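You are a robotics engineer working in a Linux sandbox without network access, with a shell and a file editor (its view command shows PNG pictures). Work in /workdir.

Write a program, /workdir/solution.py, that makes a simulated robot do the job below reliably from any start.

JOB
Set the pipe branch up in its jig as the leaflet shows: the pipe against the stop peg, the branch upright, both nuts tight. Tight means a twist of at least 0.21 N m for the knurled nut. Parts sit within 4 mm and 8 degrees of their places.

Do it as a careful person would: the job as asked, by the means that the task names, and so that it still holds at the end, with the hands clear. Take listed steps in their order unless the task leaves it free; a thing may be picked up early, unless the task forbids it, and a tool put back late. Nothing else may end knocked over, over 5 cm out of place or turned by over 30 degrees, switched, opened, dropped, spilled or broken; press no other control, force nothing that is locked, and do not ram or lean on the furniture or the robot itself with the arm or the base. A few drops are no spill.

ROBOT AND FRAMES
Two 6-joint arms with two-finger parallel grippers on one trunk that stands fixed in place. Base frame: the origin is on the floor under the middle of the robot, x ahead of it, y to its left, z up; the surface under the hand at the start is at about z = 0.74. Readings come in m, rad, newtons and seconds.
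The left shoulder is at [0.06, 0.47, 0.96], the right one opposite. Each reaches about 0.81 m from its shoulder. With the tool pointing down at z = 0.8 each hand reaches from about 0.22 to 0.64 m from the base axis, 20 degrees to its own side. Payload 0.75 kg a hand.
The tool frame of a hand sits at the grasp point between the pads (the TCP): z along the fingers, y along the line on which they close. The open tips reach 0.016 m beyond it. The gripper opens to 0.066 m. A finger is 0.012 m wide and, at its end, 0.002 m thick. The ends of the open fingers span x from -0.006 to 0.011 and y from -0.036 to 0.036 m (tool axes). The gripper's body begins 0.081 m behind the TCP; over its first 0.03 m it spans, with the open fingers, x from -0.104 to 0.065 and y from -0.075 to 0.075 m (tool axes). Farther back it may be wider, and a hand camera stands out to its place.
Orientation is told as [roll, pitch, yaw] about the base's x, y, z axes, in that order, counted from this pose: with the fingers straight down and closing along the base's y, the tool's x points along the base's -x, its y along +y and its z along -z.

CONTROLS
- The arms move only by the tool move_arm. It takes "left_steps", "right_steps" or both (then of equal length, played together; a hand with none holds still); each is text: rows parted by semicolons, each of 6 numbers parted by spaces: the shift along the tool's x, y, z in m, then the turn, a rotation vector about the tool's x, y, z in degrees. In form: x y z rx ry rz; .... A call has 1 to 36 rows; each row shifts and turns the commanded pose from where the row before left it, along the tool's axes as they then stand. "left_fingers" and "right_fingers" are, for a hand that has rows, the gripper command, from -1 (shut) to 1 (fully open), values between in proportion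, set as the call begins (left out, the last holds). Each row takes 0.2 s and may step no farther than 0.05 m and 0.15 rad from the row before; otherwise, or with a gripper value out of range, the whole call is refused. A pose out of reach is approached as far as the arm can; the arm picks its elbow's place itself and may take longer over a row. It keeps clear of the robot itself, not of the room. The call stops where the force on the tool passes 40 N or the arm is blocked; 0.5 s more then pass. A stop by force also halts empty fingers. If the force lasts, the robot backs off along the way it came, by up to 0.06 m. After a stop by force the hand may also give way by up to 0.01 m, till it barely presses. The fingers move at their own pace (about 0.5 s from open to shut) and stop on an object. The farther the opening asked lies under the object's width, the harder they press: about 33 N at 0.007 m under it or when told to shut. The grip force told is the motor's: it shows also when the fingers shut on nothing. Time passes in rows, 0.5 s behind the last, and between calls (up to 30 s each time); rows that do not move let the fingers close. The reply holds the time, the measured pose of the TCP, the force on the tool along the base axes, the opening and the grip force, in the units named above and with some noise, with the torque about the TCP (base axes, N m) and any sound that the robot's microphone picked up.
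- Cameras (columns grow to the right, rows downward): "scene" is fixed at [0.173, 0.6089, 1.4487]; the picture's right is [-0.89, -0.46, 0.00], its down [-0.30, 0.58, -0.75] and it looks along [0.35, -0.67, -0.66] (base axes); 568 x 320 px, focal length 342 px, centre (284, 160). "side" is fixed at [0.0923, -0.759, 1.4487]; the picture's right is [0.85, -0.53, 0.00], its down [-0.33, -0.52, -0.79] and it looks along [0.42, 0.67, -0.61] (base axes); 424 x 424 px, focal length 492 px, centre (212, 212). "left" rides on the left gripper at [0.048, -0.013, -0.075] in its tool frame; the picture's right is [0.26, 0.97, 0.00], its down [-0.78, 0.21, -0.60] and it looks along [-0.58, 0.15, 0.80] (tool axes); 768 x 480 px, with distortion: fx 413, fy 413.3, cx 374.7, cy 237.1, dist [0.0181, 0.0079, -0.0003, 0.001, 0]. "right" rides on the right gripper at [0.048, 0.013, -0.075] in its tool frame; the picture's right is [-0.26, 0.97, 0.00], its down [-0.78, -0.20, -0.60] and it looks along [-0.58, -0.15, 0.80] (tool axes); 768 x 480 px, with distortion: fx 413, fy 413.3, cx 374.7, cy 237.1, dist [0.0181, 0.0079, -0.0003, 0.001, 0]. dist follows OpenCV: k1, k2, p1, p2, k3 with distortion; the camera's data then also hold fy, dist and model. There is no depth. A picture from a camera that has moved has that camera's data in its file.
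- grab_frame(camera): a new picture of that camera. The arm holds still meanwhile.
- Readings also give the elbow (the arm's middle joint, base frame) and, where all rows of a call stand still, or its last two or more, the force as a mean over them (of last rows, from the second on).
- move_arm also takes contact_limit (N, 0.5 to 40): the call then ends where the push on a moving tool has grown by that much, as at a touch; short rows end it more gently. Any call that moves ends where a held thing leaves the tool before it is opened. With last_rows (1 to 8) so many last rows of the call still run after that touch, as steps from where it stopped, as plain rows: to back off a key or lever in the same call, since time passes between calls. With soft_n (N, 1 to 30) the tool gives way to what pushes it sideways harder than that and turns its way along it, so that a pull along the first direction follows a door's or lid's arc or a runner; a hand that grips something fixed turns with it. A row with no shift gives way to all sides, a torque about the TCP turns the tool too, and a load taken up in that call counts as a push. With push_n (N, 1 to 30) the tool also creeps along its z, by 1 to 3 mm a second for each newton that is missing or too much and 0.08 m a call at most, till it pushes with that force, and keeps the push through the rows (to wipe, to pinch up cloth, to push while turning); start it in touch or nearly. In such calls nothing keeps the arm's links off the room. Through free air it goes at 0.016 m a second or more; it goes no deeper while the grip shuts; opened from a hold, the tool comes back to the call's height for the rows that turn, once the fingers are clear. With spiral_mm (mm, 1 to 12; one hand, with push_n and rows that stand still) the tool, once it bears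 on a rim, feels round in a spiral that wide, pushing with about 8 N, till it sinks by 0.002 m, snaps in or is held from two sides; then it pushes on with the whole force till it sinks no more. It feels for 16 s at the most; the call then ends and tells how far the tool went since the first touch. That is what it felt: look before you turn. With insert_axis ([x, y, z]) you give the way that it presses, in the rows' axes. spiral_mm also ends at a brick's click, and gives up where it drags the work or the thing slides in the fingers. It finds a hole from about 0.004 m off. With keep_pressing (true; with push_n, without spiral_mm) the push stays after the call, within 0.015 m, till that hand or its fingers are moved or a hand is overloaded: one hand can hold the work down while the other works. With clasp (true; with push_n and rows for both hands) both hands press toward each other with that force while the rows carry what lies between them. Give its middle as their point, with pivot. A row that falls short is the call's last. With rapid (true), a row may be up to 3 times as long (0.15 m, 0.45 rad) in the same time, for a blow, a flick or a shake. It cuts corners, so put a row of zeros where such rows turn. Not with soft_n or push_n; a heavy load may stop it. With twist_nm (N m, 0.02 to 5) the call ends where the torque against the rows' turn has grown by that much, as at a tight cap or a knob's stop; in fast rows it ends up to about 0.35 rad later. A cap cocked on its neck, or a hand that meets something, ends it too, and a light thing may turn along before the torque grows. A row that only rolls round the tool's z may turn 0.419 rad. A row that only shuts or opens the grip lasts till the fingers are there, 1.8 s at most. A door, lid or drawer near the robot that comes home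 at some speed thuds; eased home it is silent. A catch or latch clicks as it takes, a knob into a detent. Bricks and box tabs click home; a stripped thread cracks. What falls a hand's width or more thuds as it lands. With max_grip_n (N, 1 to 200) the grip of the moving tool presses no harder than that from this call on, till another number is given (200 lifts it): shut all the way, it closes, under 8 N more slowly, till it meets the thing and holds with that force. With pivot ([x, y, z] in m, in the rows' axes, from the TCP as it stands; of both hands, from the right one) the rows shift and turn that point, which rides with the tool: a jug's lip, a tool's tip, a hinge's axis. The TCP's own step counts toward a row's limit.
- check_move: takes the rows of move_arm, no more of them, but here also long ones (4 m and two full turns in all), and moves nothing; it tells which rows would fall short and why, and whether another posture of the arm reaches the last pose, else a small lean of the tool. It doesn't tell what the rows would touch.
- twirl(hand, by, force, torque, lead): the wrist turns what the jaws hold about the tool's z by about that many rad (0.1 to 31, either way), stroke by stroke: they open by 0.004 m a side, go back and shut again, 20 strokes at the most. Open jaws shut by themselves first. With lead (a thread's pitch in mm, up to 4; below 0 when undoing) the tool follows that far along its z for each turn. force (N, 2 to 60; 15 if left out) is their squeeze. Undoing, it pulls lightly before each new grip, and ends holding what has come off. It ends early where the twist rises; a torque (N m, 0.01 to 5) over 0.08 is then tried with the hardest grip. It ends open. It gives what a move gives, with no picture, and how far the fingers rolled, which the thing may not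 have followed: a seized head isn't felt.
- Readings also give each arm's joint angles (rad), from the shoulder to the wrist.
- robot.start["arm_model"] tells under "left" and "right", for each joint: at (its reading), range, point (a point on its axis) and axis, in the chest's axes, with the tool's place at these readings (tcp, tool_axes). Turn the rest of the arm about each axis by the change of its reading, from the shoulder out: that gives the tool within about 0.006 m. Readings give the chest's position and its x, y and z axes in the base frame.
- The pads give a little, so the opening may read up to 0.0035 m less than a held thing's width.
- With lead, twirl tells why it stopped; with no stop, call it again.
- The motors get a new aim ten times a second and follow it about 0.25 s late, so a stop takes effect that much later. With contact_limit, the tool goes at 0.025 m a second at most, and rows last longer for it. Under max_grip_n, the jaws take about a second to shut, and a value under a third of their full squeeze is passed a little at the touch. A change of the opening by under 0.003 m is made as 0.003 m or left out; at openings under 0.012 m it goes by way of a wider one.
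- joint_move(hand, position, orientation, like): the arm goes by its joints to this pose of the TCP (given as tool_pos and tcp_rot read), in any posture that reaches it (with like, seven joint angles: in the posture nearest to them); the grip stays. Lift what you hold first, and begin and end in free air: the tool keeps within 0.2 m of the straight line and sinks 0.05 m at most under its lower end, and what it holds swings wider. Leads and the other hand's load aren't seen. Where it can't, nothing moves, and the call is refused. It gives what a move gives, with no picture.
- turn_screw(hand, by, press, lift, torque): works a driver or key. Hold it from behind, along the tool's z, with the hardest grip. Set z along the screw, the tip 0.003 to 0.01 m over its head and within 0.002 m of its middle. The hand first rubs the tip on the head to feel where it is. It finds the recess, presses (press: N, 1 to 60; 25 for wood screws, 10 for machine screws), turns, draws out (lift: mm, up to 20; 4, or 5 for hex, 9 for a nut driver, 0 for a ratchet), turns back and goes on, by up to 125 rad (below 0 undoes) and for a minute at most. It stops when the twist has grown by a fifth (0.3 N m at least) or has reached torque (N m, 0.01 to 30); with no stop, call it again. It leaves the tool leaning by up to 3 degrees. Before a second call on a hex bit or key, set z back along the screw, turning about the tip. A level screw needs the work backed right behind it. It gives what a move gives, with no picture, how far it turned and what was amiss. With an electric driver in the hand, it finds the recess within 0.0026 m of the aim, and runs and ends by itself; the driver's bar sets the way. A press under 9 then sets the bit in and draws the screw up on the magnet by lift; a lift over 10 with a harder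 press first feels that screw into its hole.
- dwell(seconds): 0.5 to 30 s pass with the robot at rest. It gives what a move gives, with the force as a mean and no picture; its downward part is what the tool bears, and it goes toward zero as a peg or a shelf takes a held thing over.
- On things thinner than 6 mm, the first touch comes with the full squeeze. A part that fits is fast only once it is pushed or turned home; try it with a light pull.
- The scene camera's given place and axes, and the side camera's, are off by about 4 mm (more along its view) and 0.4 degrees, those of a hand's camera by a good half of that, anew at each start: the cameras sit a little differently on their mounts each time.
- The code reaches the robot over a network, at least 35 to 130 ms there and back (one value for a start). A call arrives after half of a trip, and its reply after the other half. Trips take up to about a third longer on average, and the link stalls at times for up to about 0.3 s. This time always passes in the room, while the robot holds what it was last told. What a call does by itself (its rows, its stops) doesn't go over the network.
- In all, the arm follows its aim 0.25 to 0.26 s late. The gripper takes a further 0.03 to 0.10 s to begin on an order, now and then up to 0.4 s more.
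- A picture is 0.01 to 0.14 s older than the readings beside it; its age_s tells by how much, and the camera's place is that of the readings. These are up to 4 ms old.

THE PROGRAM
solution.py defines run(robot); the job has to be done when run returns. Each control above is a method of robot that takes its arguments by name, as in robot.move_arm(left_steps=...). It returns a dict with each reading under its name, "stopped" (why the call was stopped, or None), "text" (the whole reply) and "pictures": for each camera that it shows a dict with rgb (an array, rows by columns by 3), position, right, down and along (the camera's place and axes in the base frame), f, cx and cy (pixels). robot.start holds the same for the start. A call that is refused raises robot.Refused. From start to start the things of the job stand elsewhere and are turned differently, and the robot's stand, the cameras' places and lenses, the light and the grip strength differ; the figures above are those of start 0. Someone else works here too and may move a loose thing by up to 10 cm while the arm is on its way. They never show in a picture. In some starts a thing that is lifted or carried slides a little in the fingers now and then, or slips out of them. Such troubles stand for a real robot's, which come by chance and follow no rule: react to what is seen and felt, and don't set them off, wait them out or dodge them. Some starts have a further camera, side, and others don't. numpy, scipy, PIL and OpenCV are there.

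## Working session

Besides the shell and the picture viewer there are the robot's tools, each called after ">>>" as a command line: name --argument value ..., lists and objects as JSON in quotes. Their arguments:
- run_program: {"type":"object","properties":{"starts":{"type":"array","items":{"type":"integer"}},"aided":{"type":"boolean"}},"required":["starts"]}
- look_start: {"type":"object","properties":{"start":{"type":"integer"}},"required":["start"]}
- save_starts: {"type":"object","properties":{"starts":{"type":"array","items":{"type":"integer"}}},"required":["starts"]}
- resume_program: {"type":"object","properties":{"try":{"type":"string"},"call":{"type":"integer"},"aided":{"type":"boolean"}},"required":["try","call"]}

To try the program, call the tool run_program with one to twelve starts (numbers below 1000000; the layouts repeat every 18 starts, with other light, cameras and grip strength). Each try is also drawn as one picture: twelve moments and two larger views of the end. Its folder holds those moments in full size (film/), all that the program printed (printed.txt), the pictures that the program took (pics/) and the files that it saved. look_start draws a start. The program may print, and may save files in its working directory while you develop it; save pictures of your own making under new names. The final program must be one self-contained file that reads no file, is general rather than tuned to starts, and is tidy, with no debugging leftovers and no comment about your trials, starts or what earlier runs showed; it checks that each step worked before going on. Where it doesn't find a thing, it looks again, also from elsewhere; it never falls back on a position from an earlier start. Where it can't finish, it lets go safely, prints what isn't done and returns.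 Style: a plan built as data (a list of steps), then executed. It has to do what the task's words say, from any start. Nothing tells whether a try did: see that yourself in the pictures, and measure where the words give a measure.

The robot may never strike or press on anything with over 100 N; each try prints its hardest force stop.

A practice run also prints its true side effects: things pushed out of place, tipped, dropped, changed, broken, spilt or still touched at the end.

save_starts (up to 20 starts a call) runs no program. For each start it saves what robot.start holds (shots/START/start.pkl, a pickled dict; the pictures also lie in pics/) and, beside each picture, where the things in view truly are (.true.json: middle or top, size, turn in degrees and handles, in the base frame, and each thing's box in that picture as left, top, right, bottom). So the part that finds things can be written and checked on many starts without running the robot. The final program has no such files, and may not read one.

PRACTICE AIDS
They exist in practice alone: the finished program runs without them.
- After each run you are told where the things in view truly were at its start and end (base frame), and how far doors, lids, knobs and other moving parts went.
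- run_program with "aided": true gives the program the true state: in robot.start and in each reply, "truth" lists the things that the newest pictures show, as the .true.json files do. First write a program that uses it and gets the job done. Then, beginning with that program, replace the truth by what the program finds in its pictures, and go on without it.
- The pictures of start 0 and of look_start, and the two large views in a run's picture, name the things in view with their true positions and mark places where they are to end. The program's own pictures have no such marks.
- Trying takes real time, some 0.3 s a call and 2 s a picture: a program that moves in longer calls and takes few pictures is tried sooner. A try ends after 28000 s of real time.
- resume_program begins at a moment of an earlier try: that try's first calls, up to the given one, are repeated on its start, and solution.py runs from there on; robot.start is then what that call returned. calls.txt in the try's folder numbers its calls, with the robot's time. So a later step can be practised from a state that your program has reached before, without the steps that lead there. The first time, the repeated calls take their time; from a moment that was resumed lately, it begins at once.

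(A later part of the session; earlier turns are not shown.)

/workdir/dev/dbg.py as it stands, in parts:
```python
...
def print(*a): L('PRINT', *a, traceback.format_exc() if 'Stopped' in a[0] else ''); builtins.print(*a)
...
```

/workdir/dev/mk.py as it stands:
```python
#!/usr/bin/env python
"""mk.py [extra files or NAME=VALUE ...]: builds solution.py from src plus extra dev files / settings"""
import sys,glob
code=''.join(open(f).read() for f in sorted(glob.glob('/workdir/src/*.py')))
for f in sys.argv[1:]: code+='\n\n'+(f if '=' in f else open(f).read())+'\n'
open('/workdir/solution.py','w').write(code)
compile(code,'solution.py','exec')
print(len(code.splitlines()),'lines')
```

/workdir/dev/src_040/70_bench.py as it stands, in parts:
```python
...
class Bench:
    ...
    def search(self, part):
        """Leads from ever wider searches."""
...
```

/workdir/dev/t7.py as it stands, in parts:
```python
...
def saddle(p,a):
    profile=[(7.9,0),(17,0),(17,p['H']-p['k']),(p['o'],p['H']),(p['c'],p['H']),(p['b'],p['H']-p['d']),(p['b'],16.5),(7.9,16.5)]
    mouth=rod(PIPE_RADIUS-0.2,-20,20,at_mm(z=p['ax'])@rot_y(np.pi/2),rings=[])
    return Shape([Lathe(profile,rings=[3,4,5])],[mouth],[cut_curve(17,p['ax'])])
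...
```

```bash
cd /workdir; for r in 035_start28 038_start53 038_start42 039_start60 039_start59; do echo "## $r"; sed -n '/STEP 3/,/STEP 4/p' runs/$r/log.txt | tac | sed -n '1,/SINK/p' | tac | grep -vE 'jig 0|go (left|right)' | sed -E 's/ +/ /g; s/\[ /[/g; s/step \[[^]]*\] \[[^]]*\]//; s/ sd .*//; s/\([-0-9 ]+\)>\([-0-9 ]+\)//; s/ yaw.*//' | cut -c1-150; done
```

```text
## 035_start28
 240 363.4 SINK
 241 364.3 inch  [0.9 -0.2 57.4] tilt24 roll10 lag [3.7 5.4 15.2] F [-5.7 -5.2 -2.6] w 42.9
 242 365.3 inch  [1.1 -0.5 57.4] tilt24 roll10 lag [3.1 6. 13.4] F [-3.2 -4.9 -0.9] w 42.9
 243 366.2 inch  [0.9 -0.6 56. ] tilt24 roll10 lag [2.5 6.5 11.6] F [-4.9 -5.8 0. ] w 42.9
 244 367.2 inch  [0.5 0.7 56.5] tilt24 roll10 lag [1.8 6.8 9.9] F [-7. -8. 1.9] w 42.9
 245 368.1 inch  [0.8 1. 56. ] tilt24 roll10 lag [1.6 5.8 7.9] F [-6.6 -7.6 3.8] w 42.9
 246 369.1 inch  [0.7 2.8 56.5] tilt24 roll10 lag [1.2 3.9 5.9] F [-3.4 -4.4 6.2] w 42.9
 246 369.1 SUNK [0.3 2.3 0.3] Fz 6.2
 247 369.1 [247] pipe 0.76(307)  -> [0.1 1.9 58.1] h89.9 l0.4
 247 369.1 load True [0.1 1.9 58.1] h89.9 l0.4 | truth drilled pipe [0. 1. 58.] err [0.1 0.9 0.1]
 247 369.1 LET_GO
 248 371.2 fingers 0.066 grip 0.0 -> [-0.2 2.3 51.7] tilt24 roll10 lag [2.3 4. 10.5] F [-6.8 -6. 1.3] w 65.9
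 249 374.0 glide to [-4.8 -9.1 79. ] tilt24 roll10 -> [-4. -8.6 78. ] tilt24 roll10 lag [4.6 2.7 35.4] F [6.6 6.8 -1.2] w 65.9
 250 375.6 glide to [-8.6 -20.1 115.3] tilt24 roll10 -> [-9.7 -20.8 113.6] tilt24 roll10 lag [5.3 1.3 34.1] F [3.1 2.5 -2.9] w 65.9
 251 375.6 [251] pipe 0.77(341)  -> [0.2 1.9 58.4] h90.0 l0.3
 255 383.1 [253] pipe 0.76(356)  -> [-0.3 1.5 57.9] h90.0 l0.6
 255 383.1 [255] pipe 0.78(241)  -> [0.3 1.1 57.9] h89.9 l0.5
 255 383.1 SITS True [0.3 1.1 57.9] h89.9 l0.5 | truth drilled pipe [0. 2. 58.] err [0.3 -0.9 -0.1]
 255 383.1 ===== STEP 4 saddle (real 349 s, cpu 59 s)
## 038_start53
 172 290.0 SINK
 173 291.0 inch  [0.8 -12.9 60.6] tilt24 roll10 lag [5. 3.5 16.3] F [0.7 0.9 -1.3] w 43.0
 174 292.0 inch  [1.4 -12.3 60.9] tilt25 roll10 lag [4.5 3.1 14.4] F [-0.1 2.3 -1.1] w 43.0
 175 293.0 inch  [0.1 -12.7 59.9] tilt24 roll10 lag [4.6 2.6 12.8] F [-3.5 -2.5 -0.2] w 43.0
 176 294.0 inch  [0.3 -11.8 59.4] tilt24 roll10 lag [4.7 1.8 11.3] F [-6.3 -5.1 1.3] w 43.0
 177 295.2 inch  [0.3 -11.3 59.8] tilt25 roll10 lag [4.7 0.2 9.4] F [-2.5 -0.2 0.5] w 43.0
 178 296.4 inch  [0.1 -10.7 59.8] tilt25 roll10 lag [4.5 -1. 7.3] F [0.9 4.2 3.4] w 43.0
 179 297.6 inch  [0.3 -11.5 59.6] tilt24 roll10 lag [4.8 -2.7 4.9] F [1. 4.5 5.5] w 43.0
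 180 298.7 inch  [0.5 -10.9 59.9] tilt25 roll10 lag [4.8 -4.4 2.9] F [-0.8 4.1 5.5] w 43.0
 181 299.9 inch  [-0.2 -11.4 59.5] tilt24 roll10 lag [4.9 -5.8 0.5] F [-0.4 5.1 1.7] w 43.0
 182 301.1 inch  [-0. -11.2 58.9] tilt24 roll10 lag [5.2 -7.2 -1.6] F [-1.6 4.7 3. ] w 43.0
 183 302.3 inch  [-0.4 -10.8 59.5] tilt24 roll10 lag [5.4 -8.6 -4. ] F [-1.5 4.1 4.8] w 43.0
 184 303.5 inch  [0.6 -11.6 59.5] tilt24 roll10 lag [5.8 -10.4 -6.2] F [-2.6 4.7 6.9] w 43.0
 184 303.5 SUNK [0.3 1.7 1.7] Fz 6.9
 185 303.5 [185] pipe 0.70(306)  -> [-0.5 1. 59.2] h90.7 l0.2
 185 303.5 load True [-0.5 1. 59.2] h90.7 l0.2 | truth drilled pipe [-1. 1. 59.] err [0.5 0. 0.2]
 185 303.5 PLUMB
 186 306.8 inch  [-0.9 -11.9 59.1] tilt24 roll10 lag [7.6 -8.3 3.9] F [1.1 8.7 1.1] w 43.2
 187 307.8 inch  [-1. -11.7 59.6] tilt24 roll10 lag [8.7 -9.1 3.8] F [2. 9.9 2.1] w 43.2
 188 308.7 inch  [-1. -11.7 59.6] tilt24 roll10 lag [9.5 -10.1 3.9] F [3.4 12.1 2.1] w 43.2
 189 309.7 inch  [-0. -12.5 59.7] tilt24 roll10 lag [10.3 -11.2 3.9] F [3.4 12.6 2.2] w 43.2
 189 309.7 LET_GO
 190 312.1 fingers 0.066 grip 0.0 -> [-0. -12.4 59.7] tilt24 roll10 lag [10.1 -11.2 3.9] F [-0.5 0.1 -0.1] w 66.0
 191 315.3 glide to [-4.5 -23.7 87.1] tilt24 roll10 -> [-4.6 -22.3 88.9] tilt24 roll10 lag [4.9 1.7 32.2] F [5.3 6.6 -1.6] w 66.0
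 192 316.9 glide to [-9.3 -33.6 126.3] tilt24 roll10 -> [-9.3 -32.6 126.8] tilt24 roll10 lag [3.2 0.7 31.8] F [4.8 4.8 -1.6] w 66.0
 193 316.9 [193] pipe 0.69(311)  -> [0. 0.3 59. ] h90.2 l0.6
 197 324.8 [195] pipe 0.68(339)  -> [0.1 0.1 57.8] h90.1 l0.4
 197 324.8 [197] pipe 0.67(226)  -> [0.6 -0.1 57.9] h90.1 l0.4
 197 324.8 SEEN pipe True [0.6 -0.1 57.9] h90.1 l0.4 | truth drilled pipe [0. -0. 58.] err [0.6 -0.1 -0.1]
 197 324.8 SITS True [0.6 -0.1 57.9] h90.1 l0.4 | truth drilled pipe [0. -0. 58.] err [0.6 -0.1 -0.1]
 197 324.8 ===== STEP 4 saddle (real 424 s, cpu 71 s)
## 038_start42
 328 557.0 SINK
 329 558.2 inch  [-2.3 -11.7 59.6] tilt24 roll10 lag [10.8 -2.5 15.5] F [-4. 0.9 0.1] w 42.9
 330 559.4 inch  [-1.4 -11.2 60. ] tilt24 roll10 lag [12.2 -4.6 13.9] F [-1.5 3.9 0.6] w 42.9
 331 560.6 inch  [-0.2 -11.3 60.4] tilt24 roll10 lag [12.9 -7. 12.1] F [-1.5 3.8 0.5] w 42.9
 332 561.8 inch  [-0.4 -11.5 59.7] tilt24 roll10 lag [13.3 -9. 10. ] F [-3.2 5.1 4.3] w 42.9
 333 563.0 inch  [0. -11.7 60.6] tilt24 roll10 lag [14.3 -10.9 7.6] F [-7. 2.9 1.2] w 42.9
 334 564.5 inch  [0.1 -11.7 60. ] tilt24 roll10 lag [14.5 -12.7 5.5] F [-7.1 3.7 5.5] w 42.9
 335 565.7 inch  [-0.1 -11.8 59.9] tilt24 roll10 lag [14.9 -14.4 3.3] F [-8.8 3.9 3.7] w 42.9
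 336 566.9 inch  [0.3 -11.4 60.7] tilt24 roll10 lag [15.4 -16.1 1.2] F [-7.1 4.7 6.1] w 42.9
 337 566.9 [337] pipe 0.73(316)  -> [-0.3 0.9 61.6] h-88.8 l0.4
 337 566.9 load True [-0.3 0.9 61.6] h-88.8 l0.4 | truth drilled pipe [-1. 1. 61.] err [0.7 -0.1 0.6]
 337 566.9 SUNK [-0.3 2. 3.7] Fz 6.1
 338 566.9 [338] pipe 0.74(316)  -> [-0.3 0.9 61.6] h-88.8 l0.4
 338 566.9 load True [-0.3 0.9 61.6] h-88.8 l0.4 | truth drilled pipe [-1. 1. 61.] err [0.7 -0.1 0.6]
 338 566.9 PLUMB
 339 570.0 inch  [-0.1 -11.7 61.2] tilt24 roll10 lag [15.9 -15.7 4.1] F [-9.3 2.8 2.6] w 42.9
 340 571.1 inch  [-0.1 -11.7 61.2] tilt24 roll10 lag [16.2 -17. 4.1] F [-4.4 8.6 4.4] w 42.9
 341 572.3 inch  [-0.2 -11.5 61.3] tilt24 roll10 lag [16.6 -18.3 4.3] F [-6.1 7.8 8.4] w 42.9
 342 573.3 inch  [-0.7 -11.4 61.2] tilt24 roll10 lag [17. -19.5 4.2] F [-0.3 11.1 4.5] w 42.9
 343 574.3 inch  [-0.8 -11.3 61.3] tilt24 roll10 lag [17.6 -20.8 4.2] F [-1.5 12. 5.8] w 42.9
 344 575.3 inch  [-0.2 -12.3 61.4] tilt24 roll10 lag [18.5 -21.8 4. ] F [-1.9 12. 0.1] w 42.9
 345 576.4 inch  [-0.3 -12. 61.5] tilt24 roll10 lag [18.9 -23.2 4.1] F [1.7 17.6 1.5] w 42.9
 346 577.4 inch  [-0.5 -11.8 61.5] tilt24 roll10 lag [19.4 -24.5 4.1] F [2.3 16.2 2. ] w 42.9
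 347 578.5 inch  [-0.9 -11.8 61.6] tilt24 roll9 lag [20.1 -25.7 3.9] F [0.9 16.8 3.6] w 42.9
 348 579.5 inch  [-1.6 -11.9 61.2] tilt24 roll9 lag [20.8 -26.9 3.9] F [-0.5 17.2 2.5] w 42.9
 348 579.5 LET_GO
 350 582.2 settle -> [-1.4 -11.5 61.4] tilt24 roll9 lag [4.7 4.1 22.5] F [4.3 2.8 -0.9] w 65.9
 350 582.2 !! set_fingers: the right arm was stopped: it does not get where it is told to
 350 582.2 !! let_go: the right arm was stopped: it does not get where it is told to
 350 582.2 !! insert: the right arm was stopped: it does not get where it is told to
 350 582.2 FREE_HAND
 351 583.6 fingers None grip 0.0 -> [-1.4 -11.5 61.4] tilt24 roll9 lag [4.8 4.1 22.5] F [3.9 2.7 -0.1] w 65.9
 351 583.6 LET_GO
 352 585.0 fingers 0.066 grip 0.0 -> [-1.5 -11.6 60.8] tilt24 roll9 lag [4.8 4.1 22.5] F [2.6 2. -1.4] w 65.9
 353 587.4 glide to [-5.6 -23.3 88.2] tilt24 roll9 -> [-4.3 -24.6 89.2] tilt24 roll9 lag [3.9 3. 32.5] F [6.7 5.2 -2.2] w 65.9
 354 589.0 glide to [-8.4 -36.3 126.5] tilt24 roll9 -> [-8.4 -37.6 126. ] tilt24 roll10 lag [3.5 1.5 31.8] F [5.1 5.2 -3. ] w 65.9
 354 589.0 inspect pipe [-2.3 1.4 62.2] h-87.9 l0.6
 358 596.2 [356] pipe 0.67(211)  -> [-0.5 1. 57.8] h-90.1 l0.3
 358 596.2 [358] pipe 0.61(181)  -> [-0.4 0.6 57.9] h-90.1 l0.1
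 358 596.2 [356] pipe 0.67(211)  -> [-0.5 0.9 57.8] h-90.1 l0.3
 358 596.2 [358] pipe 0.61(181)  -> [-0.4 0.6 57.9] h-90.1 l0.1
 358 596.2 credible True edges 0.99
 358 596.2 inspected True [-0.4 0.6 57.9] h-90.1 l0.1 | truth drilled pipe [0. -0. 58.] err [-0.4 0.6 -0.1]
 359 596.2 [359] pipe 0.62(181)  -> [0. 0.2 58.2] h-90.1 l0.1
 359 596.2 SITS True [0. 0.2 58.2] h-90.1 l0.1 | truth drilled pipe [0. -0. 58.] err [0. 0.2 0.2]
 359 596.2 ===== STEP 4 saddle (real 708 s, cpu 108 s)
## 039_start60
 250 432.9 SINK
 251 434.3 inch  [-0.2 -1.5 58.4] tilt23 roll5 lag [6.1 2.3 17. ] F [-0.5 -0.2 1.1] w 42.7
 252 435.3 inch  [-0.2 -1.5 58.4] tilt23 roll5 lag [5.8 2. 15. ] F [-7.5 -4.7 -0.9] w 42.7
 253 436.3 inch  [-0.2 -0.8 57.9] tilt23 roll5 lag [5.1 1.3 13.2] F [1.6 0.8 4.7] w 42.7
 254 437.7 inch  [0.3 -1.2 58.1] tilt23 roll4 lag [5.1 0.5 11.1] F [-5. -3.7 0.4] w 42.7
 255 438.7 inch  [1.2 -2.1 58.1] tilt23 roll4 lag [4.5 -0.4 8.9] F [-7. -4.7 2.4] w 42.7
 256 439.6 inch  [-0.1 -1.3 58. ] tilt23 roll4 lag [3.5 -0.5 6.8] F [-3.7 -2.1 3.5] w 42.7
 257 440.6 inch  [0.6 -2. 58.1] tilt23 roll4 lag [3.4 -1.3 4.7] F [-2.8 -0.2 2.5] w 42.7
 258 441.6 inch  [0.9 -2.1 58.5] tilt23 roll4 lag [3.2 -1.4 2.7] F [0.8 1.5 5.5] w 42.3
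 259 442.6 inch  [0.9 -2.1 58.5] tilt23 roll4 lag [2.6 -1.7 0.7] F [-0.7 -0.5 8.8] w 42.7
 259 442.6 SUNK [0.9 -0. 0.3] Fz 8.8
 260 442.6 [260] pipe 0.67(321)  -> [0.4 -2.1 58.2] h-90.0 l1.6
 260 442.6 load True [0.4 -2.1 58.2] h-90.0 l1.6 | truth drilled pipe [0. -3. 58.] err [0.4 0.9 0.2]
 260 442.6 PLUMB
 261 444.8 inch  [0.7 -2.5 58.5] tilt23 roll4 lag [3.2 -1.2 4. ] F [-2.1 -1.7 6.5] w 42.7
 261 444.8 LET_GO
 262 446.8 fingers 0.066 grip 0.1 -> [-0.1 -2.2 58. ] tilt23 roll4 lag [3.6 -1. 4.9] F [2.2 2. 0.8] w 65.5
 263 449.8 glide to [-2. -13.7 85.6] tilt23 roll4 -> [-1.2 -15.7 84.2] tilt23 roll4 lag [4.6 3.1 34.9] F [6.1 4.5 -1.9] w 65.5
 264 451.4 glide to [-3.1 -27.1 121.8] tilt23 roll4 -> [-2.8 -28. 121.8] tilt23 roll4 lag [3.5 1.1 33.2] F [6.2 4.2 0. ] w 65.5
 265 451.4 [265] pipe 0.70(313)  -> [0.2 -2.4 58.6] h-90.1 l1.7
 269 459.1 [267] pipe 0.73(352)  -> [-0.3 -2. 58.2] h-90.0 l1.9
 269 459.1 [269] pipe 0.71(244)  -> [-0.3 -2.5 58.1] h-90.1 l1.9
 269 459.1 SEEN pipe True [-0.3 -2.5 58.1] h-90.1 l1.9 | truth drilled pipe [0. -3. 58.] err [-0.3 0.5 0.1]
 269 459.1 SITS True [-0.3 -2.5 58.1] h-90.1 l1.9 | truth drilled pipe [0. -3. 58.] err [-0.3 0.5 0.1]
 269 459.1 ===== STEP 4 saddle (real 638 s, cpu 100 s)
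## 039_start59
 190 335.0 SINK
 191 336.4 inch  [0.3 -11.6 63. ] tilt25 roll8 lag [23.1 -29.5 -6.2] F [0.8 16.8 9.4] w 42.9
 192 336.4 [192] pipe 0.66(312)  -> [-0.4 1.8 63.3] h-88.9 l0.5
 192 336.4 load True [-0.4 1.8 63.3] h-88.9 l0.5 | truth drilled pipe [-1. 2. 63.] err [0.6 -0.2 0.3]
 192 336.4 SUNK [-0.4 2.9 5.4] Fz 9.4
 193 336.4 [193] pipe 0.66(313)  -> [-0.4 1.8 63.3] h-89.0 l0.5
 193 336.4 load True [-0.4 1.8 63.3] h-89.0 l0.5 | truth drilled pipe [-1. 2. 63.] err [0.6 -0.2 0.3]
 193 336.4 PLUMB
 194 340.8 inch  [0.2 -13.1 64.3] tilt25 roll8 lag [25.3 -27. 2.9] F [-2.1 15.6 1.1] w 42.9
 195 341.8 inch  [0.2 -13. 64.9] tilt25 roll8 lag [25.4 -28.1 2.8] F [7. 23.7 6.6] w 42.9
 196 342.8 inch  [-0.4 -13.2 64.7] tilt25 roll8 lag [25.5 -29.3 2.9] F [7.4 26.4 6.8] w 42.9
 197 343.8 inch  [-0.9 -14.7 65.6] tilt25 roll8 lag [27. -29.4 2. ] F [3.2 20.7 3.9] w 42.9
 198 344.6 inch  [-1.4 -14.4 66.5] tilt25 roll8 lag [27.9 -29.6 2. ] F [-8.5 8.6 1.7] w 42.9
 199 345.6 inch  [-1. -14.1 65.4] tilt25 roll8 lag [28.6 -30.4 2. ] F [-0.9 17.9 9.4] w 42.9
 200 346.4 inch  [-0.7 -14. 66.1] tilt25 roll8 lag [29.4 -31. 2. ] F [2.2 19.9 8. ] w 42.9
 201 347.2 inch  [-1.1 -14.3 65.4] tilt25 roll8 lag [30.3 -31.7 2. ] F [-8.2 12.8 4.5] w 42.9
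 202 348.0 inch  [-1.3 -14.3 65.9] tilt25 roll8 lag [31.3 -32.2 1.8] F [-10.7 9.5 2.2] w 42.9
 203 348.8 inch  [-1. -13.7 65.7] tilt24 roll7 lag [32. -33.6 1.6] F [-7.5 11.4 10.4] w 42.9
 203 348.8 LET_GO
 204 350.1 inch  [0.1 -13.9 66.6] tilt25 roll8 lag [32.3 -33.3 3.8] F [0.2 20.5 8.5] w 42.9
 205 351.7 fingers 0.066 grip 0.0 -> [-1.3 -14.2 66. ] tilt25 roll7 lag [33.1 -33. 3.6] F [-2.2 18.6 8.1] w 64.7
 206 355.5 glide to [-4.6 -26.4 93.2] tilt25 roll7 -> [-5.7 -26.2 93.6] tilt25 roll7 lag [6.4 3.1 36.2] F [7.9 7.5 -1.4] w 65.7
 207 357.1 glide to [-9. -38.4 130.8] tilt25 roll7 -> [-10. -38.3 132.1] tilt25 roll7 lag [3.6 1.1 33.9] F [3.5 3.2 -0.9] w 65.7
 208 357.1 [208] pipe 0.60(297)  -> [0.1 -0.2 61.8] h-89.9 l2.2
 212 365.0 [210] pipe 0.64(345)  -> [0.1 -0.4 58.7] h-90.0 l0.0
 212 365.0 [212] pipe 0.67(226)  -> [0.1 -0.5 58.7] h-90.0 l0.1
 212 365.0 SEEN pipe True [0.1 -0.5 58.7] h-90.0 l0.1 | truth drilled pipe [0. -0. 58.] err [0.1 -0.5 0.7]
 212 365.0 SITS True [0.1 -0.5 58.7] h-90.0 l0.1 | truth drilled pipe [0. -0. 58.] err [0.1 -0.5 0.7]
 212 365.0 ===== STEP 4 saddle (real 518 s, cpu 75 s)
```

```bash
cd /workdir; export OMP_NUM_THREADS=1; python - <<'E'
import glob,re
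for d in sorted(glob.glob('runs/03[5689]_start*'),key=lambda d:int(d.split('start')[1])%18):
    step=None; plans=[]; lag=0; F=0; inside=False; true=''
    for l in open(d+'/log.txt'):
        m=re.search(r'STEP (\d+)',l)
        if m: step=int(m.group(1))
        if step!=3: continue
        if 'PLAN' in l: plans.append(re.sub(r'\s+',' ',l.split('PLAN')[1].split('goal')[0]))
        if 'INSERT' in l: inside=True; lag=F=0
        if 'LET_GO' in l: inside=False
        m=re.search(r'inch.*lag \[\s*(\S+)\s+(\S+).*F \[\s*(\S+)\s+(\S+)',l)
        if m and inside: lag=min(lag,float(m.group(2))); F=max(F,float(m.group(4)))
        m=re.search(r'SITS (\w+) .*drilled pipe \[\s*(\S+)\s+(\S+)',l)
        if m: true=m.group(3)
    print(int(d.split('start')[1])%18,d[5:],len(plans),re.sub(r'w42.*>','',plans[-1]) if plans else '',f'lag {lag} Fy {F} true {true}')
E
cat dev/t28.py | head -60
```

```text
0 036_start36 1  right final c5.3  [ 0. -1.1 57.9] tilt15 roll0  lag -0.9 Fy 0.3 true -2.
0 038_start54 1  right final c5.3  [ 0. -1.1 57.9] tilt15 roll0  lag -8.8 Fy 4.0 true -2.
1 036_start37 1  right final c7.0  [ 0. -1.1 57.9] tilt25 roll10  lag 0 Fy 1.4 true -2.
1 039_start55 1  right final c7.0  [ 0. -1.1 57.9] tilt25 roll10  lag -0.6 Fy 0.4 true -1.
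2 038_start38 1  right final c11.4  [ -0. -13.1 57.9] tilt18 roll10  lag 0 Fy 4.1 true -2.
2 039_start56 1  right final c10.9  [ 0. 10.9 57.9] tilt25 roll10  lag 0 Fy 2.3 true -1.
2 036_start38 1  right final c10.9  [ 0. 10.9 57.9] tilt25 roll10  lag -2.8 Fy 3.3 true -1.
3 036_start39 1  right final c8.4  [ 0. -1.1 57.9] tilt18 roll10  lag -0.2 Fy 3.8 true -1.
3 039_start57 1  right final c8.3  [ 0. -1.1 57.9] tilt18 roll10  lag -6.4 Fy 7.9 true -1.
4 035_start22 1  right final c10.9  [ 0. -0.5 57.9] tilt31 roll10  lag -10.5 Fy 10.2 true -0.
4 039_start58 1  right final c10.9  [ 0. -1.1 57.9] tilt31 roll10  lag -24.7 Fy 27.0 true -1.
4 036_start40 1  right final c10.8  [ 0. -1.1 57.9] tilt31 roll10  lag -20.5 Fy 18.9 true -0.
5 036_start41 1  right final c11.5  [ -0. -13.1 57.9] tilt30 roll20  lag -1.2 Fy 2.6 true -1.
5 039_start59 1  right final c11.4  [ -0. -13.1 57.9] tilt25 roll10  lag -33.6 Fy 26.4 true -0.
6 038_start42 4  right final c15.5  [ -0. -13.1 57.9] tilt25 roll10  lag -26.9 Fy 17.6 true -0.
6 035_start24 2  right final c9.8  [ 0. 11.5 57.9] tilt25 roll10  lag -0.9 Fy 2.1 true -2.
6 039_start60 3  right final c7.9  [ 0. -1.1 57.9] tilt25 roll10  lag -1.7 Fy 5.8 true -3.
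7 039_start61 1  right final c11.3  [ 0. -1.1 57.9] tilt15 roll0  lag 0 Fy 0.8 true -1.
8 038_start44 1  right final c12.5  [ -0. -13.1 57.9] tilt21 roll20  lag -1.7 Fy 1.6 true -2.
8 039_start62 1  right final c12.3  [ -0. -13.1 57.9] tilt18 roll10  lag 0 Fy 4.1 true -2.
9 038_start45 1  right final c9.0  [ 0. -1.1 57.9] tilt18 roll10  lag 0 Fy 14.6 true -2.
9 039_start63 1  right final c9.0  [ 0. -1.1 57.9] tilt18 roll10  lag -1.4 Fy 5.8 true -2.
10 035_start28 1  right final c12.3  [ 0. -0.5 57.9] tilt25 roll10  lag 0 Fy 1.0 true 2.
11 035_start29 1  right final c12.3  [ -0. -12.5 57.9] tilt18 roll10  lag -0.6 Fy 12.5 true -1.
12 035_start30 2  right final c12.6  [-0. -0.5 57.9] tilt30 roll20  lag 0 Fy 1.7 true -1.
14 035_start32 1  right final c5.2  [ 0. -0.5 57.9] tilt8 roll0  lag 0 Fy 1.1 true 1.
14 038_start50 1  right final c5.2  [ 0. -1.1 57.9] tilt8 roll0  lag 0 Fy 0 true -1.
15 038_start51 2  right final c14.1  [ 0. 10.9 57.9] tilt33 roll30  lag -7.5 Fy 3.9 true -1.
16 038_start52 1  right final c5.1  [ 0. -1.1 57.9] tilt25 roll10  lag 0 Fy 0 true -1.
16 036_start34 1  right final c5.1  [ 0. -1.1 57.9] tilt25 roll10  lag 0 Fy 0.7 true -2.
17 036_start35 4  left final c11.2  [-0. -1.1 57.9] tilt25 roll20  lag -9.8 Fy 9.8 true -3.
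17 038_start53 1  right final c11.8  [ -0. -13.1 57.9] tilt25 roll10  lag -11.2 Fy 12.6 true -0.
"""t28.py layouts… : chains for tumbled parts"""
from t18 import *
import re
keep=Ground.of_views;rng=np.random.default_rng(1)
for n in map(int,sys.argv[1:]):
    Ground.of_views=keep
    b,P=bench(n);Ground.of_views=lambda *a,**k:Ground.of_bodies([]);b.jig=b.jig.plus(shelf(b))
    for step in PLAN:
        k,at=[(k,at) for k,at in P if K[k] is step.kind][0];P=[x for x in P if x[1] is not at]
        b.clutter=b.clutter.without((step.kind.shape,at));p=Part(step.kind,step.place,b.belief)
        for rest in [r for r in step.kind.rests[1:] if step.kind.name in os.environ.get("K",step.kind.name)]:
            p.guess.value=shift(*at[:2,3])@rot_z(rng.uniform(0,7))@shift(*-carry(rest,step.kind.shape.middle)[:2])@rest;t=time.time()
            print(n,step.name,'L%.0f'%(lean(rest)/DEG),re.sub(r' s\d+| w\d+','',chain(b,p,step)[1]),'%.0fs'%(time.time()-t),flush=True)
        p.guess.value=step.place;b.parts[step.name]=p;b.fitted.append(p);b.chart()
```

```bash
cd /workdir; export OMP_NUM_THREADS=1; python dev/mk.py dev/dbg.py UPTO=7
```

```text
2462 lines
```

>>> run_program --starts '[100,108]' --aided true

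```text
start 100: the program ran to its end; ended at 750 s after 431 calls; force stops 0; side effects: none; picture: runs/041_start100/film.png
truly, at the start (base frame, m): vee block middle [0.33, -0.11, 0.757], turned 53.0 degrees; clamp strap middle [0.669, -0.294, 0.745], turned -170.0 degrees; vee block middle [0.304, -0.32, 0.757], turned -170.0 degrees; clamp strap middle [0.57, -0.449, 0.745], turned -101.0 degrees; drilled pipe middle [0.58, -0.35, 0.767], turned -87.0 degrees; stop peg middle [0.582, 0.258, 0.771], turned -36.0 degrees; branch saddle middle [0.317, 0.269, 0.755], turned -109.0 degrees; short branch pipe middle [0.656, 0.162, 0.77], turned 156.0 degrees; pipe flange middle [0.479, 0.257, 0.749], turned 33.0 degrees; knurled nut middle [0.343, 0.065, 0.748], turned 130.0 degrees; knurled nut middle [0.519, 0.36, 0.748], turned 132.0 degrees
truly, at the end (base frame, m): vee block middle [0.521, -0.108, 0.773], turned -90.0 degrees; clamp strap middle [0.554, -0.07, 0.824], turned -90.0 degrees; vee block middle [0.521, 0.088, 0.773], turned 90.0 degrees; clamp strap middle [0.555, 0.05, 0.824], turned -90.0 degrees; drilled pipe middle [0.521, -0.011, 0.798], turned -90.0 degrees; stop peg middle [0.521, -0.139, 0.773], turned -34.0 degrees; branch saddle middle [0.521, -0.011, 0.827], turned 83.0 degrees; short branch pipe middle [0.656, 0.162, 0.77], turned 156.0 degrees; pipe flange middle [0.479, 0.257, 0.749], turned 33.0 degrees; knurled nut middle [0.343, 0.065, 0.748], turned 130.0 degrees; knurled nut middle [0.519, 0.36, 0.748], turned 132.0 degrees; leaflet middle [0.799, 0.028, 0.873], turned -94.0 degrees; scrap tray middle [0.531, -0.55, 0.754], turned -90.0 degrees

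start 108: the program ran to its end; ended at 622 s after 406 calls; force stops 0; side effects: none; picture: runs/041_start108/film.png
truly, at the start (base frame, m): vee block middle [0.588, -0.187, 0.757], turned 160.0 degrees; clamp strap middle [0.525, -0.309, 0.745], turned -27.0 degrees; vee block middle [0.602, -0.404, 0.757], turned 170.0 degrees; clamp strap middle [0.289, -0.27, 0.745], turned -141.0 degrees; drilled pipe middle [0.507, -0.358, 0.771], turned -85.0 degrees; stop peg middle [0.591, 0.287, 0.771], turned -12.0 degrees; branch saddle middle [0.39, -0.118, 0.755], turned -84.0 degrees; short branch pipe middle [0.623, 0.05, 0.77], turned -110.0 degrees; pipe flange middle [0.494, 0.179, 0.749], turned -118.0 degrees; knurled nut middle [0.41, 0.182, 0.748], turned -35.0 degrees; knurled nut middle [0.389, 0.272, 0.748], turned 98.0 degrees; square tube leg middle [0.465, 0.44, 0.795], turned -90.0 degrees
truly, at the end (base frame, m): vee block middle [0.471, 0.038, 0.773], turned 90.0 degrees; clamp strap middle [0.505, 0.0, 0.824], turned -90.0 degrees; vee block middle [0.471, -0.158, 0.773], turned -90.0 degrees; clamp strap middle [0.504, -0.12, 0.824], turned -90.0 degrees; drilled pipe middle [0.471, -0.062, 0.798], turned -90.0 degrees; stop peg middle [0.471, -0.19, 0.773], turned -21.0 degrees; branch saddle middle [0.471, -0.061, 0.826], turned -88.0 degrees; short branch pipe middle [0.623, 0.05, 0.77], turned -110.0 degrees; pipe flange middle [0.494, 0.179, 0.749], turned -118.0 degrees; knurled nut middle [0.41, 0.182, 0.748], turned -35.0 degrees; knurled nut middle [0.389, 0.272, 0.748], turned 98.0 degrees; leaflet middle [0.781, -0.07, 0.873], turned -94.0 degrees; square tube leg middle [0.465, 0.44, 0.795], turned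 -90.0 degrees; short apron middle [0.52, 0.514, 0.769], turned 0.0 degrees; square tube leg middle [0.345, 0.745, 0.795], turned -90.0 degrees; square tube leg middle [0.555, 0.44, 0.795], turned -90.0 degrees
```

```bash
cd /workdir; for r in 041_start100; do echo "## $r"; sed -n '/STEP 4/,/STEP 5/p' runs/$r/log.txt | sed -n '/INSERT/,$p' | grep -vE 'jig 0|go (left|right)' | sed -E 's/ +/ /g; s/\[ /[/g; s/step \[[^]]*\] \[[^]]*\]//; s/ sd .*//; s/\([-0-9 ]+\)>\([-0-9 ]+\)//; s/ err \[[^]]*\]//' | cut -c1-150; done; cat dev/t18.py
```

```text
## 041_start100
 257 441.8 INSERT
 257 441.8 BRING
 259 449.3 [259] pipe 0.62(252)  -> [0.1 -1.6 58.4] h90.2 l0.7
 259 449.3 [259] saddle 0.57(336)  -> [-0.1 1.8 106.1] h-89.8 l0.3
 259 449.3 load True [-0.1 1.8 106.1] h-89.8 l0.3 | truth branch saddle [-1. 2. 121.] yaw 83.0 tilt 0
 260 451.5 hover 12 over [0.1 -0.5 95.7] tilt22 roll0 -> [2.3 -0.8 105.9] tilt23 roll1 lag [0.6 -3.3 8.7] F [0.1 0.6 0. ] w 33.4 miss 1 -11 18 2 -18 -
 261 451.5 [261] pipe 0.61(243)  -> [0.1 -1.7 58.5] h90.2 l0.9
 261 451.5 [261] saddle 0.60(336)  -> [2.7 -1.6 88. ] h-89.7 l0.3
 261 451.5 load True [2.7 -1.6 88. ] h-89.7 l0.3 | truth branch saddle [2. -1. 103.] yaw 83.0 tilt 1
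 262 455.4 inch  [-1.6 -0.1 90.2] tilt22 roll0 lag [1.5 -3.1 10.8] F [-5.2 5.8 -0.3] w 33.4
 263 456.2 inch  [-0.4 -0.2 90.1] tilt22 roll0 lag [2. -2.5 11.8] F [1.5 -2.3 0.6] w 33.4
 263 456.2 crept 0.5 -5.9
 263 456.2 SINK
 264 457.2 inch  [-0. -0.1 89.7] tilt22 roll0 lag [1.7 -2.6 10.3] F [1.9 -2. 1.1] w 33.4
 265 458.2 inch  [0.3 -0.5 89.8] tilt22 roll0 lag [1.5 -2.9 8.5] F [0.8 -0.8 5.3] w 33.4
 266 459.3 inch  [0.4 -0.4 89.3] tilt22 roll0 lag [1.4 -2.7 6.5] F [-0.7 0.4 6.8] w 33.4
 266 459.3 SUNK [0.2 0.3 0.8] Fz 6.8
 267 459.3 [267] saddle 0.61(336)  -> [0.2 -1.1 71.6] h-90.1 l0.5
 267 459.3 load True [0.2 -1.1 71.6] h-90.1 l0.5 | truth branch saddle [0. -1. 87.] yaw 83.0 tilt 0
 267 459.3 LET_GO
 268 462.0 fingers 0.06 grip 0.0 -> [-0. -0.3 87.3] tilt22 roll0 lag [1.1 -2.2 8.2] F [1.5 -2.1 0.8] w 60.5
 269 465.1 glide to [-9.8 5.4 115.1] tilt22 roll0 -> [-10.3 4.9 115.3] tilt22 roll0 lag [2. -3.8 35.8] F [6.5 -6.5 -1.3] w 60.5
 270 466.7 glide to [-20. 10.7 153.1] tilt22 roll0 -> [-19.6 10.2 153.6] tilt22 roll0 lag [0.1 -1.7 33.4] F [5.2 -7.3 -0.8] w 60.5
 271 466.7 [271] saddle 0.53(267)  -> [0.2 -1.1 71.8] h-90.1 l1.0
 271 466.7 SITS True [0.2 -1.1 71.8] h-90.1 l1.0 | truth branch saddle [0. -1. 87.] yaw 83.0 tilt 0
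 271 466.7 ===== STEP 5 right strap (real 411 s, cpu 87 s)
"""t18.py kind layouts… : the chain of transfers on the true layouts"""
from t8 import *
def shelf(b): return Ground(SHELF_TOP * (CELLS[..., 0] < b.base.value[0, 3] + SHELF_FRONT))
def HH(arm,a,kind): return 't%.0f r%.0f s%.0f'%(180-lean(a)/DEG,np.arcsin(a[2,1])/DEG,76-1e3*reserve(arm.joints_for(a),kind.mass))
def chain(b,p,step):
    txt=''
    for _ in range(5):
        start=b.surroundings(p,[]);t=b.choose(p,step,start,[])
        if not t: return 99,txt+' NONE'
        if not txt: cost=t.cost
        txt+=' [%s c%.0f w%.0f %s > %s%s]'%(t.arm.name[0],t.cost,t.width*1e3,HH(t.arm,p.at@t.grip,p.kind),HH(t.arm,t.goal@t.grip,p.kind),' sw%d'%t.end.sweep if t.final else ' L%.0f'%(lean(t.goal)/DEG))
        if t.final: return cost,txt
        p.guess.value=t.goal
    return 99,txt+' LOOP'
if __name__=='__main__':
  keep=Ground.of_views
  for n in map(int,sys.argv[2:]):
    Ground.of_views=keep
    b,P=bench(n);Ground.of_views=lambda *a,**k:Ground.of_bodies([]);b.jig=b.jig.plus(shelf(b))
    for step in PLAN:
        c=[(k,at) for k,at in P if K[k] is step.kind];o=[]
        for k,at in c:
            p=Part(step.kind,step.place,b.belief);p.guess.value=at
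            o.append((*(chain(b,p,step) if k in sys.argv[1].split(',') else (0,'')),at))
        for x in o:
            if x[1]: print(n,step.name,x[1],flush=True)
        at=min(o,key=lambda x:x[0])[2];P=[x for x in P if x[1] is not at]
        b.clutter=b.clutter.without((step.kind.shape,at))
        p.guess.value=step.place;b.parts[step.name]=p;b.fitted.append(p);b.chart()
```

```bash
cd /workdir; export OMP_NUM_THREADS=1; python - <<'E'
import glob,re
for d in sorted(glob.glob('runs/03[56789]_start*'))+sorted(glob.glob('runs/041*')):
    step=None; out=[]; last=None
    try: lines=open(d+'/log.txt')
    except: continue
    for l in lines:
        m=re.search(r'STEP (\d+)',l)
        if m: step=int(m.group(1))
        m=re.search(r'(SITS|SEEN saddle) (\w+) .* h(\S+) l\S+ \| truth branch saddle.* yaw (\S+)',l)
        if m:
            e=(float(m.group(3))%180)-90; t=(float(m.group(4))%180)-90
            out.append(f's{step}{m.group(2)[0]} est {e:.0f} true {t:.0f}')
    print(d[5:],' | '.join(out)[:200])
E
```

```text
035_start22 s4T est 0 true 2
035_start24 s4T est -0 true -1
035_start28 s4T est 0 true 3
035_start29 s4T est 1 true 1
035_start30 s4T est 1 true 0
035_start32 s4T est -0 true 1
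036_start34 s4T est -0 true -2 | s9T est -1 true -2
036_start35 s4T est 0 true 1 | s9T est 0 true 1
036_start36 s4T est 0 true 2 | s9T est 0 true 2
036_start37 s4T est -0 true 0 | s9T est -0 true 0
036_start38 s4T est 0 true 0 | s6T est 0 true 0
036_start39 s4T est -0 true 0 | s9T est -1 true 0
036_start40 s4T est 0 true 2 | s9T est 0 true 2
036_start41 s4T est 0 true 0 | s9T est 0 true 0
037_start42 
037_start43 s4T est 0 true -2 | s9T est -0 true -2 | s9T est -1 true -2 | s9T est -1 true -2 | s9T est -2 true -2 | s9T est -1 true -2 | s9T est -2 true -2 | s9T est -1 true -2 | s9T est -1 true -2 | s9T est -1 t
037_start44 
037_start45 
037_start46 s4T est 0 true -7 | s9T est -1 true -6 | s9T est -1 true -6 | s9T est -2 true -6
037_start47 s4T est -1 true -3 | s9T est -1 true -2 | s9T est -2 true -2 | s9T est -2 true -2 | s9T est -2 true -2
037_start48 s4T est 0 true 0 | s9T est 0 true 0 | s9T est 0 true 0
037_start49 s4T est -2 true -8 | s6T est -3 true -8
038_start38 s4T est 0 true 0 | s4T est 0 true 0 | s9T est 0 true 0
038_start42 s4T est -0 true -1 | s9T est -0 true -1
038_start44 s4T est 0 true 0 | s9T est -0 true 0
038_start45 s4T est -0 true 0 | s9T est -0 true 0
038_start50 s4T est -0 true -1 | s9T est -1 true -1
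038_start51 s4T est -0 true 1 | s9T est 0 true 1
038_start52 s4T est 0 true -2 | s9T est -0 true -2
038_start53 s4T est 0 true 2 | s9T est 0 true 2
038_start54 s4T est 0 true 0 | s9T est -0 true 0
039_start55 s4T est -0 true -1 | s9T est -0 true 0
039_start56 s4T est 0 true 0 | s9T est -0 true 0
039_start57 s4T est 0 true 0 | s9T est -0 true 0 | s9T est -0 true 0
039_start58 s4T est 0 true 2 | s9T est 0 true 2
039_start59 s4T est 0 true -2 | s9T est -0 true -2
039_start60 s4T est 0 true 0 | s9T est -0 true 0
039_start61 s4T est 0 true 0 | s9T est 0 true 0
039_start62 s4T est 0 true 1 | s9T est 0 true 1
039_start63 s4T est -0 true -1 | s9T est -0 true -1
041_start100 s4T est -0 true -7
041_start108 s4T est 0 true 2
```

```bash
cd /workdir; export OMP_NUM_THREADS=1; sed -n '/STEP 4/,/INSERT/p' runs/041_start100/log.txt | sed -n '/STEP 4/,/INSERT/p' | awk '/INSERT/{exit} {print}' | grep -vE 'jig 0|inch' | sed -E 's/ +/ /g; s/\[ /[/g; s/\([-0-9 ]+\)>\([-0-9 ]+\)//; s/ err \[[^]]*\]//' | cut -c1-200; cat dev/ov.py
```

```text
 243 415.0 ===== STEP 4 saddle (real 355 s, cpu 79 s)
 243 415.0 inspect saddle [-203. 280.3 0. ] h0.0 l0.0
 244 421.9 go right [-255.9 -461.9 352. ] tilt0 roll-0 -> [-254.7 -462.2 352.3] tilt0 roll-0 lag [-5.1 -1. 3.6] F [4.1 1.1 2.9] w 66.0 q [1.2 -29. 109.4 -3.4 97.4 0. ]
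 245 425.4 go left [-226.7 323.1 172.5] tilt0 roll0 -> [-225.8 323.9 172.6] tilt0 roll-0 lag [-0.4 -1.2 -0.8] F [0.3 0.9 1.8] w 66.0 q [34.8 -8.6 127.5 0. 58.4 -37.1]
 247 429.5 go left [-240.4 271.1 175.4] tilt4 roll0 -> [-241.1 270.4 176.1] tilt4 roll-0 lag [0.1 -1.5 -0.8] F [0.2 -0.8 1.6] w 66.0 q [42.3 -2.7 120.4 3.1 62.9 39.4]
 248 429.5 [246] saddle 0.50(169) step [-1.5 1. 0.4] [-0.2 0.6 16.5] -> [-205. 279.6 0.1] h13.6 l0.4 sd [1. 1. 0.9] [0.6 0.6 12.7]
 248 429.5 [248] saddle 0.49(173) step [-0.8 -0.6 0.2] [-0.2 -0.3 21.2] -> [-205.3 279.2 0.1] h26.2 l0.2 sd [0.8 0.8 0.8] [0.5 0.5 10.5]
 248 429.5 [246] saddle 0.57(170) step [0.3 -0.3 -0.1] [-0.1 0.3 -7.6] -> [-205.1 279.5 0.1] h81.3 l0.3 sd [0.9 0.9 0.7] [0.4 0.4 9.5]
 248 429.5 [248] saddle 0.53(175) step [-0.7 0. -0.3] [-0.4 -0.1 -6. ] -> [-205.1 279.1 -0. ] h77.6 l0.2 sd [0.7 0.7 0.6] [0.4 0.4 8.3]
 248 429.5 credible True edges 0.91
 248 429.5 inspected True [-205.1 279.1 -0. ] h77.6 l0.2 | truth branch saddle [-204. 279. 15.] yaw -109.0 tilt 0
 248 429.5 PLAN left final c1.3 w34 [-205.1 279.2 18.5] tilt22 roll-0 > [-0.1 0. 89.5] tilt22 roll0 goal [-0.1 0. 71. ] h-90.0 l0.0
 248 429.5 PICK
 249 433.4 go left [-185.4 261.4 83.2] tilt22 roll-0 -> [-184. 261.1 84.3] tilt22 roll0 lag [3.5 -1.6 2.7] F [-2.9 2.2 0. ] w 48.0 q [39.6 26.9 101. -1. 71. 4.4]
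 250 433.4 [250] saddle 0.61(270) step [0.4 0.7 0.5] [0.2 -0.1 0.8] -> [-205.4 279.4 0.1] h78.1 l0.1 sd [0.7 0.7 0.6] [0.4 0.4 9.2]
 251 435.2 glide to [-196.9 271.9 46.4] tilt22 roll-0 -> [-197.2 271.7 46.9] tilt22 roll0 lag [0.8 -0.5 -0.2] F [0.5 0. 1.1] w 48.0
 252 435.2 [252] saddle 0.67(317) step [0.1 0.2 0.4] [0.1 -0.1 0.2] -> [-205.5 279.5 0.3] h78.2 l0.1 sd [0.7 0.7 0.5] [0.4 0.4 10. ]
 253 436.3 hover 6 over [-205.5 279.5 18.8] tilt22 roll-0 -> [-202.5 276. 25. ] tilt21 roll-0 lag [0.8 0.1 -0.2] F [1.4 -1. 1.7] w 48.0 miss -0 1 2 -4 0 2
 254 437.9 crept 0.6 0.3
 255 439.5 fingers 0 grip 21.4 -> [-205.2 279.6 18.7] tilt22 roll-0 lag [0.7 -0.4 1.6] F [-1.7 0.6 1.8] w 33.4
 256 441.8 glide to [-205.2 279.6 58.7] tilt22 roll-0 -> [-203.1 278.1 59.6] tilt22 roll-0 lag [7.1 -5.7 16.2] F [-0.9 0. -4.6] w 33.4
 257 441.8 [257] saddle 0.68(336) step [-0.3 -0.2 1.1] [0.6 0.5 -0. ] -> [-203.8 279. 42.1] h78.2 l0.7 sd [0.4 0.4 0.4] [0.9 0.8 1.5]
 257 441.8 load True [-203.8 279. 42.1] h78.2 l0.7 | truth branch saddle [-202. 279. 56.] yaw -109.0 tilt 0
"""ov.py RUN n1 n2 ... : overlays of fits on pictures -> v/a.png ; option -z zooms on the last fit"""
import sys,pickle,glob,cv2,numpy as np
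a=sys.argv[1:];z='-z' in a;raw='-r' in a;a=[x for x in a if x[0]!='-']
d=glob.glob(f'/workdir/runs/{a[0]}*')[0];M=pickle.load(open(d+'/marks.pkl','rb'))
ims=[]
G=[int(l.split()[0]) for l in open(d+'/calls.txt') if 'grab_frame' in l]
F=sorted([f for f in glob.glob(d+'/pics/*.png') if '/000_' not in f],key=lambda f:int(f.split('/')[-1].split('_')[0]))
FILE=dict(zip(G[::-1],F[::-1]))
for n in map(int,a[1:]):
    im=cv2.imread(FILE[n]);last={}
    for m in M:
        if m[0]==n: last[m[2]]=m
    x0=y0=0;s=1.0;w,h=768,480
    if z and last:
        ms=[m for m in last.values() if len(m[5])]
        c=(ms[-1][5].min(0)+ms[-1][5].max(0))/2 if ms else np.array([384,240]);s=2.0;w,h=384,240
        x0=int(np.clip(c[0]-w/2,0,768-w));y0=int(np.clip(c[1]-h/2,0,480-h))
    im=cv2.resize(im[y0:y0+h,x0:x0+w],None,fx=s,fy=s,interpolation=cv2.INTER_CUBIC)
    im=(255*(im/255.)**.65).astype(np.uint8)
    for k,m in enumerate(last.values()):
        col=[(0,255,255),(0,255,0),(255,0,255),(255,255,0)][k%4]
        if not raw:
            for u,v in m[5]: cv2.circle(im,(int(((u-x0+.5)*s-.5)*16),int(((v-y0+.5)*s-.5)*16)),12,col,-1,cv2.LINE_AA,4)
        cv2.putText(im,f'{m[2]} {m[3]:.2f}({m[4]})',(60,16+16*k),0,.5,col,1)
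    cv2.putText(im,str(n),(3,16),0,.55,(255,255,255),1);ims.append(im)
c=1 if len(ims)==1 else 2 if len(ims)<=6 else 3
while len(ims)%c: ims.append(ims[0]*0)
o=np.vstack([np.hstack(ims[i:i+c]) for i in range(0,len(ims),c)])
if c==3: o=cv2.resize(o,None,fx=2/3,fy=2/3,interpolation=cv2.INTER_AREA)
cv2.imwrite('/workdir/v/a.png',o)
```

```bash
cd /workdir; export OMP_NUM_THREADS=1; python dev/ov.py 041_start100 246 248 250 252 257 271 -z; cp v/a.png v/b.png; python dev/ov.py 041_start100 246 248 250 252 257 271 -z -r
```

```text
(no output)
```

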